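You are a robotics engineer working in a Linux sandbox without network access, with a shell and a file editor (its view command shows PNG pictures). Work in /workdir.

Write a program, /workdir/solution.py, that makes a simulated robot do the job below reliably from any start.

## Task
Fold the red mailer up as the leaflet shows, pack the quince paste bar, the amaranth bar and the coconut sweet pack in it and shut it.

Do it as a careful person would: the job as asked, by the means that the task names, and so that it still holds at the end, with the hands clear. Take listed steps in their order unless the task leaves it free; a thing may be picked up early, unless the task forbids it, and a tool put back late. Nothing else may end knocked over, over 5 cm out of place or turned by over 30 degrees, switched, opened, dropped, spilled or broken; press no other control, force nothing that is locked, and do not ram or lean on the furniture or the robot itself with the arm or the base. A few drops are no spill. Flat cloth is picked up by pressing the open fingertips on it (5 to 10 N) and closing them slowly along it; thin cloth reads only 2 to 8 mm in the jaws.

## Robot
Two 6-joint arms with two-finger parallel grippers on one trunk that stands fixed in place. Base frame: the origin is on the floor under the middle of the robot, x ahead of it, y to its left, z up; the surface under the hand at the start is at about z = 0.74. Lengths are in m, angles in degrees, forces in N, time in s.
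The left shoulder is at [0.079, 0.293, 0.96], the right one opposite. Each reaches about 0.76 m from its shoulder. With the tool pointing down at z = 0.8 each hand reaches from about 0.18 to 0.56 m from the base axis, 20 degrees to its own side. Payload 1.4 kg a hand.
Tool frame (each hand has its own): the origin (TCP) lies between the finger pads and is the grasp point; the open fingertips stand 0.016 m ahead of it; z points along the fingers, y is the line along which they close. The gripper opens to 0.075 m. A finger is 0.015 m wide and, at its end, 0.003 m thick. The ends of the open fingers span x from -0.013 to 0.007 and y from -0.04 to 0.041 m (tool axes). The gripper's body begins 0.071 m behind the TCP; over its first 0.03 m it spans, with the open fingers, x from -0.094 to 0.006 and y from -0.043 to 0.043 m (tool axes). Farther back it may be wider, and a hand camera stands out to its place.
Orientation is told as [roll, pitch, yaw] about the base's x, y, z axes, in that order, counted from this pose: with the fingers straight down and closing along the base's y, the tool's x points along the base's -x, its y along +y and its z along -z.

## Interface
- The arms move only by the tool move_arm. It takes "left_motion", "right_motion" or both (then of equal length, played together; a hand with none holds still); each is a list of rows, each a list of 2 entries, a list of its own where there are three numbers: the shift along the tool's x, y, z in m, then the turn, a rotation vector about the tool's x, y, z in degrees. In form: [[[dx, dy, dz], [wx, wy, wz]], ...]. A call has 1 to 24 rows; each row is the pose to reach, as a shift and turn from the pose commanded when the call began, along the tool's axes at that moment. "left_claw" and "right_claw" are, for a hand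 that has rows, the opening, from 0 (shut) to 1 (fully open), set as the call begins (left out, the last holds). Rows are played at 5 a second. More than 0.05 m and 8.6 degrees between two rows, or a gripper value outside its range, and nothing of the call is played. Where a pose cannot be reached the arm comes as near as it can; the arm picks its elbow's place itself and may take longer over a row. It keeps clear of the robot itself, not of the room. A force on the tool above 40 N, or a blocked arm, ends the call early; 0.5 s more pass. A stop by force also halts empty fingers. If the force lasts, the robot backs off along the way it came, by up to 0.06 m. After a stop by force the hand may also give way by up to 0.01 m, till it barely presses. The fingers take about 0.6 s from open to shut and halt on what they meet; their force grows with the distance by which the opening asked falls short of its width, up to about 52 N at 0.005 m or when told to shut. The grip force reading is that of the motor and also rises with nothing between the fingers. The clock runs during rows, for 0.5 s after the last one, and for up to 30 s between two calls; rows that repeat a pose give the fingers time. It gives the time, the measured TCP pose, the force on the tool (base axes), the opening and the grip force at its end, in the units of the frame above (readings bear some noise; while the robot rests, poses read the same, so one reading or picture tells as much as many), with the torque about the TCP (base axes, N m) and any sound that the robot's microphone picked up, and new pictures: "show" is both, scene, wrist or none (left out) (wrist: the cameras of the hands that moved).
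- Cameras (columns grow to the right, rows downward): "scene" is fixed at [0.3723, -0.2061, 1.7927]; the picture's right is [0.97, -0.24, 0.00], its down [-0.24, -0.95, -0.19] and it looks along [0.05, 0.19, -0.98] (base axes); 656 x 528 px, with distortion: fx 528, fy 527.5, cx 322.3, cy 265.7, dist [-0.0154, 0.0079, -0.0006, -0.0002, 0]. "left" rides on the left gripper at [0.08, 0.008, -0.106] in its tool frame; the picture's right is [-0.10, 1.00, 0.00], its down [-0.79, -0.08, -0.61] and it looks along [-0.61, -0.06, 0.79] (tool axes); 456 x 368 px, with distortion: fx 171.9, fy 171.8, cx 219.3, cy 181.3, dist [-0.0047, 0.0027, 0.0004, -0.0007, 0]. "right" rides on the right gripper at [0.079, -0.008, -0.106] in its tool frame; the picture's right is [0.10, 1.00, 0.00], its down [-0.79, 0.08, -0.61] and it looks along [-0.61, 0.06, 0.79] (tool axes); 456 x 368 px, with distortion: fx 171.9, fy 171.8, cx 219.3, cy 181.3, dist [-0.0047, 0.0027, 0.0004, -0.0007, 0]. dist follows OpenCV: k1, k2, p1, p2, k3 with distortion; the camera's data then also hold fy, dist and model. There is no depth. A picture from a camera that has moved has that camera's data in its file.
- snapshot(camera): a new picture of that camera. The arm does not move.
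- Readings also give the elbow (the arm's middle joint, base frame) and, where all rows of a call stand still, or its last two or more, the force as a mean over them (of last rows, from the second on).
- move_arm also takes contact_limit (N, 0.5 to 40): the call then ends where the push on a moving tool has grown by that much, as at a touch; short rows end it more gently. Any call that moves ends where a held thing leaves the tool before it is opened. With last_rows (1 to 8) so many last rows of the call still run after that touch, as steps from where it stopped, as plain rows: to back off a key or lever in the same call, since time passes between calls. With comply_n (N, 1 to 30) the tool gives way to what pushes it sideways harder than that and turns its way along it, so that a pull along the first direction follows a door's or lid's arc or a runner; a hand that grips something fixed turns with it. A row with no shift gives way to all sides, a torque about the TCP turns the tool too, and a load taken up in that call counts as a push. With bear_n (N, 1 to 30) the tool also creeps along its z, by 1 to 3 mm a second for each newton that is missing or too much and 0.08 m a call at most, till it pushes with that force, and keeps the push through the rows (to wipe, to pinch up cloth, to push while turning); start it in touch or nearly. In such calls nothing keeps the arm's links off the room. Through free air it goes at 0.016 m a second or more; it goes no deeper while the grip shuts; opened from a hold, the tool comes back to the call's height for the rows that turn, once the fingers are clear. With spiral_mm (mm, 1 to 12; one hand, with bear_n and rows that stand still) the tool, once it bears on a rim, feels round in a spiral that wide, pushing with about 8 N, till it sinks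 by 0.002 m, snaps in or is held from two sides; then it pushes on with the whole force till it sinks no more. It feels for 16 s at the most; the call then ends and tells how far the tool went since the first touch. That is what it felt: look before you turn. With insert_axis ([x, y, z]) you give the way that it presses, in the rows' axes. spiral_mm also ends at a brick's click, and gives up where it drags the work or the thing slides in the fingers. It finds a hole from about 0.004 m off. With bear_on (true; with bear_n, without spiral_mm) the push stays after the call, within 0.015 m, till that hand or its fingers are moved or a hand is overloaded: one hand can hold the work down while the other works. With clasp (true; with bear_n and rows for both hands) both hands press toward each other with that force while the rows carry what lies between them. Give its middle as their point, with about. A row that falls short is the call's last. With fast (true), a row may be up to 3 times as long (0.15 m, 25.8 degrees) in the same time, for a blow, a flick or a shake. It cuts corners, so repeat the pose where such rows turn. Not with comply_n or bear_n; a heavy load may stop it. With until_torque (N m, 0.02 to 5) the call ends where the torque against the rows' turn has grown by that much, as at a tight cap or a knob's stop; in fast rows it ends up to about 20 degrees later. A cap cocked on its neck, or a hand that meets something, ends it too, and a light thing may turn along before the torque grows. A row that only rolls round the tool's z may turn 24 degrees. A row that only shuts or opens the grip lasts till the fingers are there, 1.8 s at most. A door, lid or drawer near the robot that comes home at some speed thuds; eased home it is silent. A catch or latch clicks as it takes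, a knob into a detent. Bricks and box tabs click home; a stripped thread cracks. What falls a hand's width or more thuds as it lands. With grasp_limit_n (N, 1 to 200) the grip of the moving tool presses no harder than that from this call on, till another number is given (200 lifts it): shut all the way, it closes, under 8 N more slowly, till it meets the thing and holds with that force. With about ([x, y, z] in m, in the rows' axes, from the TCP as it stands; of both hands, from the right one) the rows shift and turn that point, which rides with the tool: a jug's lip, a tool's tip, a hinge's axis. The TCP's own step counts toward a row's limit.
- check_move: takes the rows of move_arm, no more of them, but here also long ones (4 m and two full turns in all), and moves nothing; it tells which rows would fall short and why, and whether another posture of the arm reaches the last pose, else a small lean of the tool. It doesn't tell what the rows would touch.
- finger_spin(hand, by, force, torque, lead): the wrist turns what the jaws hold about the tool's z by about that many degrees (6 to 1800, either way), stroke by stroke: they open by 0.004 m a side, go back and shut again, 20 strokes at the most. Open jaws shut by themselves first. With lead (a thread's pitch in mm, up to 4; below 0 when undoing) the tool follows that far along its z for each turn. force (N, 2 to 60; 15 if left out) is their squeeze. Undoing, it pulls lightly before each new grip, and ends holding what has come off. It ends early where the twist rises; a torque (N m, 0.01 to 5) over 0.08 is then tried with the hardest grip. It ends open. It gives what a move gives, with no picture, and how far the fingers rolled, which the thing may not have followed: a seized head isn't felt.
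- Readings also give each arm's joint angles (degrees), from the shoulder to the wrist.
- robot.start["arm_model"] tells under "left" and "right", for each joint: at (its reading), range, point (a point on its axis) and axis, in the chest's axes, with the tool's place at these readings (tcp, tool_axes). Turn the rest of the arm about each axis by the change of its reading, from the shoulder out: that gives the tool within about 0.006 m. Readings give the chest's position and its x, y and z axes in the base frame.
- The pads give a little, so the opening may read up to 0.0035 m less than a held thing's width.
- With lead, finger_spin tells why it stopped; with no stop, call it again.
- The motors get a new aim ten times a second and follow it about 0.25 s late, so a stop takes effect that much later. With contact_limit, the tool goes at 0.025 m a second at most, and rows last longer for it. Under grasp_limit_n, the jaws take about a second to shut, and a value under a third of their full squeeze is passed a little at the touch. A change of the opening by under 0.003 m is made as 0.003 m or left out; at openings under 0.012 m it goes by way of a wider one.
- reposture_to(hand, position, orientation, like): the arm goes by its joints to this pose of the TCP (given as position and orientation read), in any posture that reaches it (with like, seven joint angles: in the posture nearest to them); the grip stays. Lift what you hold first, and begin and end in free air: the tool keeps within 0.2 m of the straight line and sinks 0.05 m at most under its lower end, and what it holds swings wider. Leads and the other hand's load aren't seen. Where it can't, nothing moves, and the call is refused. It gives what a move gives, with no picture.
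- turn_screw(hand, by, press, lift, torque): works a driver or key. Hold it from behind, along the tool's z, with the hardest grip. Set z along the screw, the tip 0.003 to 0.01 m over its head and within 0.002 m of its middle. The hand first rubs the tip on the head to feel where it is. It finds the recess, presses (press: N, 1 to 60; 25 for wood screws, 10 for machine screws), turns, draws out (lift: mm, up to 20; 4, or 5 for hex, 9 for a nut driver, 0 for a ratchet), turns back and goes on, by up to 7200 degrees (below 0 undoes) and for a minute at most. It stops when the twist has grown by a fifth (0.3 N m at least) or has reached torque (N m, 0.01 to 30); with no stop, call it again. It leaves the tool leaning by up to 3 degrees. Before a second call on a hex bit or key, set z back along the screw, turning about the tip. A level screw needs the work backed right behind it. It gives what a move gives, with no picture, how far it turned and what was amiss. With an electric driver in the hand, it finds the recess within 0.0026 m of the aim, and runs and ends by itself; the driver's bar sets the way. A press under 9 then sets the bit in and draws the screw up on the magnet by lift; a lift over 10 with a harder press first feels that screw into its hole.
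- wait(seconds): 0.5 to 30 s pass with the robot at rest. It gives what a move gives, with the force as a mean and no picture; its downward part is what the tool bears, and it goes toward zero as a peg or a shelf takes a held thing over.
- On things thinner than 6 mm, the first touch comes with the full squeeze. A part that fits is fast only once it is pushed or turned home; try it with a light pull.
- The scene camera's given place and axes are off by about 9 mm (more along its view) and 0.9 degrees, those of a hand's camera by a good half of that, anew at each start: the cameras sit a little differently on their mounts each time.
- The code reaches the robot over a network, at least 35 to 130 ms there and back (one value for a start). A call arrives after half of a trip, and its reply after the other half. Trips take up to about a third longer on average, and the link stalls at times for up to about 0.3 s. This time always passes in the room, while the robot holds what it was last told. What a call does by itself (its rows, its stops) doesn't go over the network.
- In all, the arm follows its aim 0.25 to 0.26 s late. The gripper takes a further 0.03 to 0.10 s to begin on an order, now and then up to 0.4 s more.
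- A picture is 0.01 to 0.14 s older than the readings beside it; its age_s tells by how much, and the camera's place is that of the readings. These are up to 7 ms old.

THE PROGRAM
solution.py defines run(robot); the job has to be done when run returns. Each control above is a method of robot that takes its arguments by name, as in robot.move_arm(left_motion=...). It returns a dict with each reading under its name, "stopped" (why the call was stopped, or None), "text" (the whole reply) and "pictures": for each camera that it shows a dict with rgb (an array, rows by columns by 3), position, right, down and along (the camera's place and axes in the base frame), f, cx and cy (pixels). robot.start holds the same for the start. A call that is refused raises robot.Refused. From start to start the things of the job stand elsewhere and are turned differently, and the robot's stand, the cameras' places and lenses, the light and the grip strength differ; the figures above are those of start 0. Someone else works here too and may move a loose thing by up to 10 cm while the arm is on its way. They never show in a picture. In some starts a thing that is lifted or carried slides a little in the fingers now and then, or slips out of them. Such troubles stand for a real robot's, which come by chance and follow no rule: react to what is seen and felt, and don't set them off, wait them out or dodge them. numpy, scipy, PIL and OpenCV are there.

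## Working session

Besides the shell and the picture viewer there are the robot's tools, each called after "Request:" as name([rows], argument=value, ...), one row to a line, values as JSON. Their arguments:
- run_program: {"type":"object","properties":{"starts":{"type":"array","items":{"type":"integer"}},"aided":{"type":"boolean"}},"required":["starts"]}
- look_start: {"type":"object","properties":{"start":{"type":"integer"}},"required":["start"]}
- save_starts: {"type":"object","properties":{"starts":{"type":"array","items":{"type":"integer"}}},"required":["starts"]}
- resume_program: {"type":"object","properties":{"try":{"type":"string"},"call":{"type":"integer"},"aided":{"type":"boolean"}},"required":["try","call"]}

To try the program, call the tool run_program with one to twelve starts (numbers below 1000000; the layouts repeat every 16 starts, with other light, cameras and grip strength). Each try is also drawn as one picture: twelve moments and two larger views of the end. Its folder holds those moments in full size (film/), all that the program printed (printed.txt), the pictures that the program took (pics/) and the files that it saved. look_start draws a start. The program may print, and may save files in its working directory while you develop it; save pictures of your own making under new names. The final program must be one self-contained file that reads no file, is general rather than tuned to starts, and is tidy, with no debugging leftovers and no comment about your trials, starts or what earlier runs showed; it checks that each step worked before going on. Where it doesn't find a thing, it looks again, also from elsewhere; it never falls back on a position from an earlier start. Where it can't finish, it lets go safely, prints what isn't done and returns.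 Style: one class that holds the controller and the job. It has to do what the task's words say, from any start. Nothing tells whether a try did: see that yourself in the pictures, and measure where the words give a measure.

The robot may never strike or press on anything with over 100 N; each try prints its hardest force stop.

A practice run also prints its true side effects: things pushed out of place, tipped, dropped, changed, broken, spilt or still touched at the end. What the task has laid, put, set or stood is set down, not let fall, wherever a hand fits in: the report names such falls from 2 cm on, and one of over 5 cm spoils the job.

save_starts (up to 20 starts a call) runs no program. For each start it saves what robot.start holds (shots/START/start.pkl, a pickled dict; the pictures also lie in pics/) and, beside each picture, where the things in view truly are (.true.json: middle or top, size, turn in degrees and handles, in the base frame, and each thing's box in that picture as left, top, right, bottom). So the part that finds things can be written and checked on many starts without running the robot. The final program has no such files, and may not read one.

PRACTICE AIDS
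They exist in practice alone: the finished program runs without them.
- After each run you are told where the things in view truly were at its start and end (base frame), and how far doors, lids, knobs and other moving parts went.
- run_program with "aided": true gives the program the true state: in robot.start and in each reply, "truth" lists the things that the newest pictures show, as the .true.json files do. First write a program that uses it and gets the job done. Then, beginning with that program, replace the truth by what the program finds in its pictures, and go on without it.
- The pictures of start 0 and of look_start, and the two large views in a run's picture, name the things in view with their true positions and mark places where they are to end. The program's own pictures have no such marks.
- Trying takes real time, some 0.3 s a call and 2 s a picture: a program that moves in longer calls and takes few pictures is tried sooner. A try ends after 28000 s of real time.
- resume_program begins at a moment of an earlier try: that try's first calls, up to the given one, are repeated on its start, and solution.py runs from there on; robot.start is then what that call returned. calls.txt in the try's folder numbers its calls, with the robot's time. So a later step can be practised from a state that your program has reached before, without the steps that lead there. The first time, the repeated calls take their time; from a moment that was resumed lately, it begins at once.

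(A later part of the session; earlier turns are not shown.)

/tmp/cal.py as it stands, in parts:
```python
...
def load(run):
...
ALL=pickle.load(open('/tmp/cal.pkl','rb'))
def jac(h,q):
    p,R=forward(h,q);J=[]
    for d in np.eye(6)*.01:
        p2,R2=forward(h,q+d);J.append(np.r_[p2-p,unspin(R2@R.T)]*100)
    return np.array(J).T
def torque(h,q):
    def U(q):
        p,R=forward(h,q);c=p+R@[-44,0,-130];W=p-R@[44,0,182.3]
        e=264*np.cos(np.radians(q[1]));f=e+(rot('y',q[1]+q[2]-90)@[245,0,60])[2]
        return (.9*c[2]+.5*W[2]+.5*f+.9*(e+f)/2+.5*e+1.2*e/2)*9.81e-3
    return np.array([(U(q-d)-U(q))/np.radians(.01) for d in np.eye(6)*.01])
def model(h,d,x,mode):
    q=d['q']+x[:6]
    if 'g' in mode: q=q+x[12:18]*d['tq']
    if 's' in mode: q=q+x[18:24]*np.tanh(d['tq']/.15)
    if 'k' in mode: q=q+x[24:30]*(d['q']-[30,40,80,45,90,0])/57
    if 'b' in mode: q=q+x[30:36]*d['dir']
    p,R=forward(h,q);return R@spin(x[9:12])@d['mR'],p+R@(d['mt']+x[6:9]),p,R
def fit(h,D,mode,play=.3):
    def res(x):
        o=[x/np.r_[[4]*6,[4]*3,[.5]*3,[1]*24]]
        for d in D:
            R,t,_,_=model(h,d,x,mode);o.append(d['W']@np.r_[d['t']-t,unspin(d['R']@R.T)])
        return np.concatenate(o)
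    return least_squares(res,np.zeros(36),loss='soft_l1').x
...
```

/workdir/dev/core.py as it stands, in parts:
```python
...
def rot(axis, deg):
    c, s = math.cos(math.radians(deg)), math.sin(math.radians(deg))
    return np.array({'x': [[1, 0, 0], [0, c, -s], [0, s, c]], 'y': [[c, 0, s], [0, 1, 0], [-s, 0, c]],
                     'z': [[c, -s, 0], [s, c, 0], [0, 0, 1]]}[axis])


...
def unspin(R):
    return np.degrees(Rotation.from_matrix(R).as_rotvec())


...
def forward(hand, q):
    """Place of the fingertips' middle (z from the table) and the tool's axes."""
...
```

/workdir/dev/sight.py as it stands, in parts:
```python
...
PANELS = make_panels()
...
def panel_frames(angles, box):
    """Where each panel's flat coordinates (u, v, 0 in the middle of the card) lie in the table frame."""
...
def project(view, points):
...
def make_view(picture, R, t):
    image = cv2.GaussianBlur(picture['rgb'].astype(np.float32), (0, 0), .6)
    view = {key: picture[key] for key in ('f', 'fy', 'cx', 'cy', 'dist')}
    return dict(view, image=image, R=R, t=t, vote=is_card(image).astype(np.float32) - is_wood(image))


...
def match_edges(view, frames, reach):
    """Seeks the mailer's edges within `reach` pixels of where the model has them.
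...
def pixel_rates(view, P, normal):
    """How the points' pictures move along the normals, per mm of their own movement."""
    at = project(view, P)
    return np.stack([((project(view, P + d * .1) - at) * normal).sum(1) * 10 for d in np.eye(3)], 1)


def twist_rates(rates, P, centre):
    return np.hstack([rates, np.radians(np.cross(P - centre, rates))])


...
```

```bash
cd /workdir; cat > /tmp/c2.py <<'E'
import sys;sys.path.insert(0,'/tmp')
from cal import *
np.set_printoptions(precision=1)
for r,h in (('2','left'),('12','left')):
    D=ALL[r][h]
    for i,d in enumerate(D):
        d['tq']=torque(h,d['q']);d['dir']=np.sign(d['q']-D[i-1]['q']) if i else np.zeros(6);J=jac(h,d['q']);p,R=forward(h,d['q']);arm=R@d['mt'];J[:3]+=np.cross(np.radians(J[3:].T),arm).T
        d['W']=np.linalg.inv(np.linalg.cholesky(d['S']*.5+J@J.T*.2**2+np.diag([.3]*3+[.01]*3)))
    x=fit(h,D,'g')
    for i,d in enumerate(D):
        R,t,p,Rp=model(h,d,x,'g');dR=d['R']@R.T;e=np.r_[d['t']+dR@(p-t)-p,unspin(dR)]
        print(i,d['q'].round().astype(int),'n',d['n'],'sig %.1f'%np.sqrt(np.trace(d['S'][:3,:3])/4),'e',e,'dq',np.linalg.solve(jac(h,d['q']),e))
E
python3 /tmp/c2.py
```

```text
0 [  8  22 102  35  74   6] n 63 sig 2.4 e [-1.7 -1.2  4.9  0.7 -0.2  0. ] dq [ 0.5 -0.8 -0.1  0.7  0.9  0.3]
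1 [  4   8 117  35  61  25] n 77 sig 2.5 e [-1.9 -2.8  1.6  0.7 -0.3  0.1] dq [ 0.9 -0.9  0.4 -0.2  1.1  0.8]
2 [ 15  11 123  25  59  15] n 86 sig 2.4 e [ 1.5 -1.6 -4.3 -0.3 -0.1 -0.2] dq [ 0.1  0.9  0.2 -1.2 -0.2  0. ]
3 [ 18  -3 131  30  66   3] n 86 sig 3.3 e [ 3.1 -0.9 -6.6 -0.5  0.  -0.1] dq [-0.3  1.4  0.5 -1.9 -0.6 -0.3]
4 [ 40  20 112  22  57  -3] n 62 sig 2.1 e [  1.5  -5.  -11.9   1.1  -1.5   0.3] dq [ 1.3  1.3  0.6 -2.8  2.3  0.8]
5 [52 18 96 39 78 -7] n 73 sig 2.0 e [ 1.4 -2.6  0.1  0.7  0.4 -0. ] dq [ 0.1  1.3 -2.1  1.5  0.1  0. ]
6 [ 54  19 102  30 100   4] n 93 sig 1.3 e [ 1.5  0.8 -2.2 -0.  -0.  -0. ] dq [-0.2  0.2  0.3 -0.5 -0.1 -0.2]
7 [ 34  30  95  30 100  28] n 58 sig 2.9 e [ 0.  -2.5  1.9  1.3  0.   0.3] dq [ 0.8  0.8 -1.9  1.9  1.4  0.6]
8 [26 30 84 53 65 33] n 82 sig 1.9 e [ 0.8 -0.8  1.7  0.3  0.2  0.1] dq [ 0.1  0.4 -1.1  1.   0.2  0.1]
9 [ 19  28 105  60  60  31] n 70 sig 3.3 e [ 0.1 -2.7 -4.3  0.6 -1.   0.5] dq [ 0.7 -0.5  1.2 -2.1  0.6  1.6]
10 [40 22 87 63 76 -9] n 88 sig 2.1 e [-1.3 -3.  -1.1  0.6 -0.2  0.1] dq [ 0.7  0.4 -0.3 -0.   0.7  0.8]
11 [ 56  23  97  48  80 -32] n 37 sig 4.1 e [ -4.7   2.5 -10.8  -1.4  -2.8  -0.3] dq [ 1.1 -3.   6.9 -6.8  1.7  0.5]
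12 [ 34   2 115  49  82 -49] n 78 sig 2.7 e [-1.8 -1.9  2.3  1.1  0.1  0.2] dq [ 1.1  0.5 -1.1  1.2  1.1  1. ]
13 [ 26   8 117  33  92 -43] n 54 sig 4.1 e [-0.3  0.7  4.2  0.7  0.2 -0.1] dq [ 0.2  0.  -1.1  1.6  0.5 -0.1]
14 [ 38  29 100  19  79 -36] n 62 sig 1.2 e [ 0.9  0.4  0.9 -0.   0.1 -0.3] dq [-0.2  0.  -0.3  0.4 -0.3 -0.4]
15 [  9  10 108  44  61 -68] n 74 sig 2.4 e [ 0.2  0.6  3.2  0.4 -0.1  0.1] dq [ 0.1 -0.2 -0.6  0.8  0.5  0.1]
16 [ 12  11 101  61  64 -82] n 86 sig 2.6 e [ 0.5  1.4  1.9 -0.   0.1  0.1] dq [-0.3  0.  -0.5  0.6 -0.  -0.1]
17 [ 27  20 105  58  63 -92] n 45 sig 1.9 e [-0.6 -1.3  0.8  0.7 -0.2 -0. ] dq [ 0.6 -0.  -0.3  0.2  0.7  0.7]
18 [ 38  10 111  35  82 -91] n 72 sig 1.9 e [-0.7 -2.  -0.7  0.4 -0.  -0.1] dq [ 0.5  0.4 -0.3  0.2  0.5  0.2]
19 [  57   34   77   68   94 -106] n 52 sig 2.6 e [-2.1 -1.5 -1.7  0.4 -0.4 -0.1] dq [ 0.6  0.2  0.2 -0.3  0.6  0.5]
20 [  31   37   72   73   53 -104] n 31 sig 5.0 e [ 0.9 -1.5  1.2  0.7 -0.4  0.4] dq [ 0.4 -0.  -0.5 -0.1  0.8  1.1]
21 [   0    4  123   58   67 -105] n 55 sig 4.9 e [ 2.   6.9  3.8 -0.6  0.7 -0.5] dq [-1.9  1.2 -2.   2.6 -0.4 -2.7]
22 [ 52  42  65  62  95 -38] n 75 sig 1.8 e [ 0.1 -1.9  1.1  0.3  0.2  0. ] dq [ 0.1  0.9 -1.7  1.2  0.   0.1]
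23 [  6  14 106  54  52 -31] n 45 sig 4.8 e [-1.3  0.3  3.4  0.5 -0.1  0.2] dq [ 0.2 -0.7 -0.1  0.5  0.5  0.4]
24 [ 40  15 135 -19 111 -46] n 65 sig 1.5 e [-1.2 -1.5  0.3  1.2 -0.4 -0. ] dq [ 0.8  0.3 -0.3  0.4  1.3 -0.4]
25 [ 39  12 114  51 104  80] n 63 sig 2.8 e [-3.2  0.8 -1.2 -0.6  0.3  0.1] dq [-0.1 -0.6  1.1 -0.5 -0.6  0. ]
0 [  8  23 101  35  75   6] n 55 sig 2.4 e [-0.7  7.   3.9  0.7  0.7  0.1] dq [-0.7  0.  -1.3  2.4  0.3 -0.8]
1 [26 29 85 52 65 32] n 80 sig 2.0 e [-0.5  1.7  0.5 -0.4 -1.4  0. ] dq [-0.1 -1.6  2.2 -2.   0.2 -0.1]
2 [21 35 85 76 73 18] n 98 sig 2.0 e [-3.1  0.2 -3.  -1.6 -1.4  0.2] dq [-0.3 -2.3  3.8 -3.4 -0.9 -0.4]
3 [ 37  14 101  66  90  13] n 104 sig 2.4 e [-5.6 -5.2 -1.6  0.  -0.4 -0.1] dq [ 1.5 -0.5  0.9 -0.7  0.3  1.4]
4 [44 21 98 56 93 18] n 112 sig 1.5 e [-2.2 -5.2 -1.5  0.4 -0.2 -0.1] dq [ 1.   0.6 -0.5  0.   0.5  0.9]
5 [ 54  19 102  30 100   4] n 41 sig 4.4 e [  1.  -10.6   0.1   2.6  -0.6  -0.1] dq [ 1.7  3.4 -4.9  3.4  2.5  0.5]
6 [40 22 87 63 76 -9] n 76 sig 3.3 e [ 2.1 -4.9  1.4 -0.   0.2 -0. ] dq [ 0.3  1.2 -1.9  0.8 -0.1  0.3]
7 [ 56  22  96  49  80 -32] n 49 sig 6.7 e [ 0.3 -2.8 -1.6 -1.6 -0.3 -0.7] dq [-0.1 -0.7  1.5 -2.1 -0.8 -0.7]
8 [ 34   2 115  50  83 -49] n 103 sig 1.8 e [-1.  -3.5  1.3  0.1  0.5  0.1] dq [ 0.6  0.6 -1.   0.7  0.   0.8]
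9 [ 26   8 117  33  92 -43] n 114 sig 1.1 e [-0.6  0.4  0.6  0.7  0.5  0.2] dq [ 0.3  0.5 -0.9  1.2  0.6  0.2]
10 [ 39  28 101  19  79 -36] n 47 sig 4.0 e [ 3.8 -1.1  0.7  0.1 -1.2  0.1] dq [ 0.1  0.1  0.  -0.9  0.8 -0.2]
11 [ 10  10 109  43  61 -68] n 95 sig 1.2 e [-0.6  3.9  1.1  0.2 -0.4  0.5] dq [-0.4 -0.8  0.7 -0.3  0.3  0. ]
12 [ 38  10 110  36  82 -91] n 84 sig 2.6 e [-0.5 -3.6 -0.2  0.4 -0.2  0.2] dq [ 0.8  0.4 -0.4 -0.   0.8  0.8]
13 [ 21  32  82  57  91 -59] n 122 sig 1.2 e [-2.1  4.9  1.  -0.2  0.   0.2] dq [-0.6 -0.9  1.1 -0.3 -0.2 -0.4]
14 [ 18  24  85  63 102 -31] n 129 sig 1.6 e [-4.7  4.4  0.3 -0.1  0.7 -0.1] dq [-0.5 -0.8  1.   0.3 -0.4 -0.6]
15 [ 53  42  65  63  95 -37] n 107 sig 2.5 e [ 0.  -3.8  1.5  0.1 -0.5 -0.3] dq [ 0.5  0.5 -1.1  0.4  0.5  0.1]
16 [  6  14 106  55  51 -32] n 88 sig 1.6 e [ 0.9  3.7  0.2 -0.8 -0.5  0.4] dq [-1.  -0.3  0.6 -0.4 -0.8 -0.7]
17 [ 17  -3 131  30  66   2] n 96 sig 1.5 e [-1.  -5.8 -2.4  1.8 -0.4  0.4] dq [ 2.5 -0.   0.1 -0.8  2.8  2.2]
18 [ 41  15 135 -19 111 -45] n 32 sig 2.5 e [ 2.5  0.7 -0.4  0.5 -0.5  0.7] dq [ 0.1  0.7 -0.5 -0.3  1.1 -0. ]
19 [ 48  40  82  56 114 -92] n 142 sig 0.7 e [-0.9 -2.9 -0.8  0.8  0.2  0.3] dq [ 0.5  1.3 -1.8  1.6  0.4  0.8]
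20 [  58   36   75   70   94 -105] n 102 sig 1.9 e [-4.1 -8.2 -1.4  0.4 -0.5 -0.1] dq [ 1.3  1.3 -1.7  0.5  0.6  1.3]
21 [  31   38   71   74   53 -103] n 46 sig 6.1 e [-4.7  0.5  2.5 -1.2 -2.5  1. ] dq [ 0.3 -4.9  7.4 -6.3  0.1  1.7]
22 [   0    4  123   58   67 -105] n 86 sig 1.5 e [-3.5  1.2  1.  -0.4  0.3  0.2] dq [-0.6 -0.5  0.4  0.6 -0.4 -0.4]
23 [ 22  16 114  52  69  69] n 114 sig 1.8 e [-1.4 -0.8 -0.7 -0.6 -0.6  0.2] dq [ 0.1 -0.8  1.2 -1.3 -0.3  0.2]
24 [  1  10 119  22  75  98] n 76 sig 4.4 e [-2.2  7.9 -3.   0.5  0.2  0.5] dq [-1.  -0.3  0.8 -0.1  0.2 -0.7]
25 [ 39  11 114  51 103  80] n 70 sig 2.4 e [-3.9 -5.6 -1.3  0.9  1.   0.2] dq [ 1.3  1.5 -1.6  1.7  0.2  1.5]
```

```bash
cd /workdir; cat > /tmp/c3.py <<'E'
import sys,pickle,os;sys.path.insert(0,'/workdir/dev')
from aid import *
import sight
np.set_printoptions(precision=2)
ALL=pickle.load(open('/tmp/cal.pkl','rb'))
# segment id of each point
segs=[]
for n,(_,_,_,O) in PANELS.items():
    O=np.array(O,float)
    for a,b in zip(O,np.roll(O,-1,0)):
        if np.linalg.norm(b-a)>7 and (a+b)[0]>-1e-6: segs.append((n,a,b))
def segof(P):
    P=np.c_[abs(P[:,0]),P[:,1]];D=[]
    for n,a,b in segs:
        e=b-a;t=np.clip((P-a)@e/(e@e),0,1);D.append(np.linalg.norm(P-a-t[:,None]*e,axis=1))
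    return np.argmin(D,0)
NS=len(segs);cams=[];H=None;N=NS+6*6+2;H=np.zeros((N,N));g=np.zeros(N);ci=0;cnt=np.zeros(NS);rs=[]
for r,DD in ALL.items():
    L=pickle.load(open(f'runs/018_start{r}/log.pkl','rb'));R,t=L[0]['box'];box=(rot('z',math.degrees(math.atan2(R[1,0],R[0,0]))),t*[1,1,0]);fr=panel_frames({},box)
    for h,D in DD.items():
        for l,d in zip([l for l in L if l['cam']==h],D):
            if d['n']<30: continue
            v=make_view(l['pic'],d['R'],d['t']);P,panel,n,off,sky=match_edges(v,fr,2.5);k=np.abs(off)<1.5;P,panel,n,off=P[k],panel[k],n[k],off[k]
            rates=pixel_rates(v,P,n);Jc=-twist_rates(rates,P,v['t']);J=np.zeros((len(P),N));Q=(P-box[1])@box[0];s=segof(Q);np.add.at(cnt,s,1)
            J[np.arange(len(P)),s]=np.linalg.norm(rates[:,:2],axis=1)
            x=(project(v,P)-[v['cx'],v['cy']]);o=NS+6*ci
            J[:,o]=(x*n).sum(1)/100;J[:,o+1:o+3]=n;J[:,o+3]=(x*n).sum(1)*(x*x).sum(1)/172**2/100;J[:,o+4]=1
            J[:,-1]=rates[:,2]*(P[:,2]>1.5);J[:,-2]=rates[:,2]*(P[:,2]<1.5)*0+(P[:,2]<1.5)*np.linalg.norm(rates[:,:2],axis=1)*abs(rates[:,2])/np.linalg.norm(rates,axis=1)
            M=np.eye(len(P))-Jc@np.linalg.pinv(Jc);H+=J.T@M@J;g+=J.T@M@off;rs.append((M@J,M@off))
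        ci+=1
H+=np.diag(np.r_[[.1]*NS,[.05]*36,.05,.05]);x=np.linalg.solve(H,g);sd=np.sqrt(np.diag(np.linalg.inv(H)))*.3
print('rms',np.concatenate([b for a,b in rs]).std(),np.concatenate([b-a@x for a,b in rs]).std())
for i,(n,a,b) in enumerate(segs):
    if cnt[i]>10: print(n,a,b,int(cnt[i]),'%.2f +-%.2f'%(x[i],sd[i]))
print(x[NS:-2].reshape(6,6)[:,:5]);print(sd[NS:NS+5],x[-2:],sd[-2:])
E
python3 /tmp/c3.py
```

```text
rms 0.32788413744898987 0.21175815241973164
front [  10.3 -117. ] [  94.8 -117. ] 2061 0.08 +-0.35
lid [ 87.  116.9] [ 87.  231.6] 27 1.38 +-0.17
tuck [ 83.5 231.6] [ 83.5 264.5] 496 -0.51 +-0.12
tuck [ 83.5 264.5] [ 82. 272.] 73 -1.56 +-0.17
tuck [ 82. 272.] [ 77.6 278.6] 43 -1.88 +-0.26
tuck [ 77.6 278.6] [ 71. 283.] 21 -1.69 +-0.34
tuck [ 63.5 284.5] [-63.5 284.5] 74 -0.16 +-0.36
right front ear [  94.8 -115.3] [ 125.  -113.5] 775 -0.38 +-0.35
right front ear [ 125.  -113.5] [150.  -99.5] 603 -0.62 +-0.36
right front ear [150.  -99.5] [150. -67.] 697 0.11 +-0.19
right back ear [150.  67.] [150.   99.5] 651 0.08 +-0.18
right back ear [150.   99.5] [125.  113.5] 350 0.34 +-0.24
right back ear [125.  113.5] [ 94.8 115.3] 405 0.55 +-0.26
right outer [ 98.2 -60.5] [156.3 -60.5] 110 -0.09 +-0.30
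right outer [156.3 -60.5] [156.3  60.5] 29 1.22 +-0.21
right outer [156.3  60.5] [98.2 60.5] 107 0.70 +-0.26
right top [156.3  57. ] [156.3 -57. ] 12 1.48 +-0.24
right inner [163.  -56.7] [219.5 -53.5] 1571 -0.62 +-0.31
right inner [219.5 -53.5] [219.5  53.5] 1131 0.06 +-0.27
right inner [219.5  53.5] [163.   56.7] 1097 0.51 +-0.26
right wing [ 97. 122.] [110. 131.] 294 0.50 +-0.22
right wing [110. 131.] [122. 145.] 544 0.46 +-0.18
right wing [122. 145.] [132. 159.] 345 -0.17 +-0.17
right wing [132. 159.] [137. 172.] 293 -0.33 +-0.15
right wing [137. 172.] [137. 208.] 652 -0.76 +-0.17
right wing [137. 208.] [ 87. 225.] 218 0.70 +-0.31
[[-0.18 -0.67 -0.7  -0.04 -0.3 ]
 [-0.14 -0.45 -0.71 -0.02 -0.23]
 [ 0.07 -0.51  0.14 -0.21 -0.23]
 [-0.28 -0.35 -0.54 -0.18 -0.12]
 [-0.1  -0.64 -0.21 -0.09 -0.59]
 [ 0.17 -0.54  0.04  0.17 -0.63]]
[0.11 0.09 0.18 0.05 0.04] [-0.16 -1.21] [0.24 0.21]
```

```bash
cd /workdir; ls; ls dev runs; wc -l dev/*.py
```

```text
dev
pics
runs
shots
solution.py
start0
dev:
__pycache__
aid.py
bot.py
bot2.py
bot3.py
core.py
geo.py
geo0.py
he.py
he2.py
k2.py
kin.py
poses.pkl
rect.py
sight.py
templ.py
vis.py

runs:
002_start1
003_start12
004_start1
005_start12
006_start12
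007_start12
008_start12
009_start12
010_start12
011_start12
012_start12
013_start12
014_start12
015_start12
016_start12
017_start12
018_start12
018_start19
018_start2
   57 dev/aid.py
   61 dev/bot.py
   81 dev/bot2.py
   42 dev/bot3.py
  191 dev/core.py
   91 dev/geo.py
   29 dev/geo0.py
   17 dev/he.py
   30 dev/he2.py
   31 dev/k2.py
   35 dev/kin.py
   18 dev/rect.py
  244 dev/sight.py
   35 dev/templ.py
   64 dev/vis.py
 1026 total
```

```bash
cd /workdir; cat dev/core.py
```

```text
import math
import numpy as np
import cv2
from scipy.spatial.transform import Rotation

HANDS = ('left', 'right')
SIDE = {'left': -1, 'right': 1}
TABLE = 740.
DOWN = np.diag([-1., 1., -1.])
MIRROR = np.diag([1., -1., 1.])
LOW = np.array([-148., -88, 2, -88, 2, -118])
HIGH = np.array([173., 118, 175, 88, 178, 118])
TIP = np.array([0, 0, 16.])
UP = np.array([0, 0, 1.])


def rot(axis, deg):
    c, s = math.cos(math.radians(deg)), math.sin(math.radians(deg))
    return np.array({'x': [[1, 0, 0], [0, c, -s], [0, s, c]], 'y': [[c, 0, s], [0, 1, 0], [-s, 0, c]],
                     'z': [[c, -s, 0], [s, c, 0], [0, 0, 1]]}[axis])


def spin(vector):
    return cv2.Rodrigues(np.radians(np.array(vector, float)))[0]


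def unspin(R):
    return np.degrees(Rotation.from_matrix(R).as_rotvec())


def wrap(deg):
    return (deg + 180) % 360 - 180


def heading(deg):
    return rot('z', deg)[:, 0]


def tool(yaw, tilt=0., toward=0.):
    """Tool axes: camera side facing `yaw`, then the fingers swung from straight down by `tilt` toward `toward`."""
    return rot('z', toward) @ rot('y', -tilt) @ rot('z', yaw + 180 - toward) @ DOWN


def forward(hand, q):
    """Place of the fingertips' middle (z from the table) and the tool's axes."""
    turn = rot('z', q[0])
    pitch = turn @ rot('y', q[1] + q[2] + q[3] - 180)
    R = pitch @ rot('x', 90 - q[4]) @ rot('z', -q[5]) @ DOWN
    p = ([60, -300, 960 - TABLE] + turn @ ([20, 0, 0] + rot('y', q[1]) @ [0, 0, 264] + rot('y', q[1] + q[2] - 90) @ [245, 0, 60])
         + pitch @ [0, 0, -74] + R @ [44, 0, 182.3])
    return (MIRROR @ p, MIRROR @ R @ MIRROR) if hand == 'left' else (p, R)


def inverse(hand, p, R):
    """Joint angles for a pose, and the room left to the nearest limit (degrees; below 0: out of reach)."""
    if hand == 'left':
        p, R = MIRROR @ p, MIRROR @ R @ MIRROR
    w = p - R @ [44, 0, 182.3] - [60, -300, 960 - TABLE]
    q1 = math.degrees(math.atan2(w[1], w[0]))
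    M = rot('z', -q1) @ R @ DOWN
    pitch = math.atan2(M[0, 2], M[2, 2])
    r, z = math.hypot(w[0], w[1]) - 20 + 74 * math.sin(pitch), w[2] + 74 * math.cos(pitch)
    upper, fore, span = 264, math.hypot(245, 60), math.hypot(r, z)
    bend = math.acos(min(1, max(-1, (span ** 2 - upper ** 2 - fore ** 2) / (2 * upper * fore))))
    q2 = math.degrees(math.atan2(r, z) - math.atan2(fore * math.sin(bend), upper + fore * math.cos(bend)))
    q3 = math.degrees(bend + math.atan2(60, 245))
    q = np.array([q1, q2, q3, math.degrees(pitch) + 180 - q2 - q3, 90 + math.degrees(math.asin(min(1, max(-1, M[1, 2])))),
                  -math.degrees(math.atan2(M[1, 0], M[1, 1]))])
    return q, min((q - LOW).min(), (HIGH - q).min(), (upper + fore - 6 - span) / 2)


def finger(p, R, side, opening):
    """Pose of the hand whose finger on `side` has its tip's inner edge at p."""
    return np.array(p, float) - R[:, 1] * np.sign(R[:, 1] @ side) * opening / 2, R


class Trouble(Exception):
    pass


class Core:
    def __init__(self, robot):
        self.robot = robot
        self.offset = {h: np.zeros(6) for h in HANDS}
        self.box = (np.eye(3), np.zeros(3))
        self.note(robot.start)
        self.sent = {h: self.reading(h) for h in HANDS}

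    def note(self, reply):
        if 'left_position' in reply:
            self.state = reply
        return reply

    def reading(self, hand):
        R = Rotation.from_euler('xyz', self.state[hand + '_orientation'], degrees=True).as_matrix() @ DOWN
        return np.array(self.state[hand + '_position']) * 1000 - TABLE * UP + R @ TIP, R

    def opening(self, hand):
        return self.state[hand + '_opening'] * 1000

    def force(self, hand):
        return np.array(self.state.get(hand + '_mean force', self.state[hand + '_ft_force']))

    def corrected(self, hand, pose):
        return forward(hand, inverse(hand, *pose)[0] + self.offset[hand])

    def where(self, hand):
        return self.corrected(hand, self.reading(hand))

    def aim(self, hand):
        return self.corrected(hand, self.sent[hand])

    def world(self, p, R):
        return self.box[0] @ p + self.box[1], self.box[0] @ R

    def local(self, p, R):
        return self.box[0].T @ (p - self.box[1]), self.box[0].T @ R

    def joints(self, hand, pose):
        """Joint readings that bring the hand to a true pose, and the room they leave."""
        q, room = inverse(hand, *pose)
        q = q - self.offset[hand]
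        stretch = min(room, 0) if (q + self.offset[hand] > LOW).all() and (q + self.offset[hand] < HIGH).all() else 0
        return q, min((q - LOW).min(), (HIGH - q).min(), q[2] - 26) + stretch

    def play(self, rows, claws=None, **options):
        """Plays rows of joint readings, a list for each moving hand. Tells whether all of them ran."""
        count = max(map(len, rows.values()))
        for first in range(0, count, 24):
            args, ends = dict(options), {}
            for hand, qs in rows.items():
                p0, R0 = self.sent[hand]
                poses = [forward(hand, q) for q in (qs + qs[-1:] * count)[:count][first:first + 24]]
                args[hand + '_motion'] = [[(R0.T @ (p - R @ TIP - p0 + R0 @ TIP) / 1000).tolist(), unspin(R0.T @ R).tolist()]
                                          for p, R in poses]
                ends[hand] = poses[-1]
                if claws and claws.get(hand) is not None:
                    args[hand + '_claw'] = min(1., claws[hand] / 75)
            reply = self.note(self.robot.move_arm(**args))
            if reply['stopped'] or 'out of reach' in reply['text']:
                self.sent.update({hand: self.reading(hand) for hand in rows})
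                return False
            self.sent.update(ends)
        return True

    def move(self, paths, step=30., turn=7.5, hold=0, claws=None, **options):
        """Takes each hand along straight lines through its poses (table frame), the hands keeping step."""
        legs = max(map(len, paths.values()))
        paths = {h: [self.aim(h)] + (list(P) + list(P[-1:]) * legs)[:legs] for h, P in paths.items()}
        rows = {h: [] for h in paths}
        for i in range(legs):
            turns = {h: unspin(P[i + 1][1] @ P[i][1].T) for h, P in paths.items()}
            n = max(1, math.ceil(max(max(np.linalg.norm(P[i + 1][0] - P[i][0]) / step, np.linalg.norm(turns[h]) / turn)
                                     for h, P in paths.items()) - 1e-3))
            for h, P in paths.items():
                for k in np.arange(1, n + 1) / n:
                    q, room = self.joints(h, (P[i][0] + k * (P[i + 1][0] - P[i][0]), spin(k * turns[h]) @ P[i][1]))
                    if room < 0:
                        raise Trouble(f'the {h} hand cannot reach {P[i + 1][0].round()} {q.round()}')
                    rows[h].append(q)
        return self.play({h: qs + qs[-1:] * hold for h, qs in rows.items()}, claws, **options)

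    def go(self, hand, *poses, claw=None, **options):
        """Moves one hand through poses given in the box's frame."""
        return self.move({hand: [self.world(np.array(p, float), R) for p, R in poses]}, claws={hand: claw}, **options)

    def grip(self, hand, width, limit=200, hold=2):
        return self.move({hand: [self.aim(hand)]}, hold=hold, claws={hand: width}, grasp_limit_n=limit)

    def shift(self, hand, by, **options):
        p, R = self.aim(hand)
        return self.move({hand: [(p + by, R)]}, **options)

    def swing(self, goals, claws=None, hold=0):
        """Takes hands to poses (table frame) by their joints, through free air."""
        ends = {}
        for h, pose in goals.items():
            q, room = self.joints(h, pose)
            if room < 0:
                raise Trouble(f'the {h} hand cannot reach {pose[0].round()} {q.round()}')
            ends[h] = inverse(h, *self.sent[h])[0], q
        for n in range(1, 80):
            rows = {h: [a + (b - a) * k / n for k in range(n + 1)] for h, (a, b) in ends.items()}
            poses = [[forward(h, q) for q in qs] for h, qs in rows.items()]
            if all(np.linalg.norm(a[0] - b[0]) < 70 and np.linalg.norm(unspin(a[1].T @ b[1])) < 15
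                   for P in poses for a, b in zip(P, P[1:])):
                break
        return self.play({h: qs[1:] + qs[-1:] * hold for h, qs in rows.items()}, claws, fast=True, grasp_limit_n=200)

    def park(self, *hands):
        return self.swing({h: (np.array([250., -SIDE[h] * 430, 170]), tool(180)) for h in hands})
```

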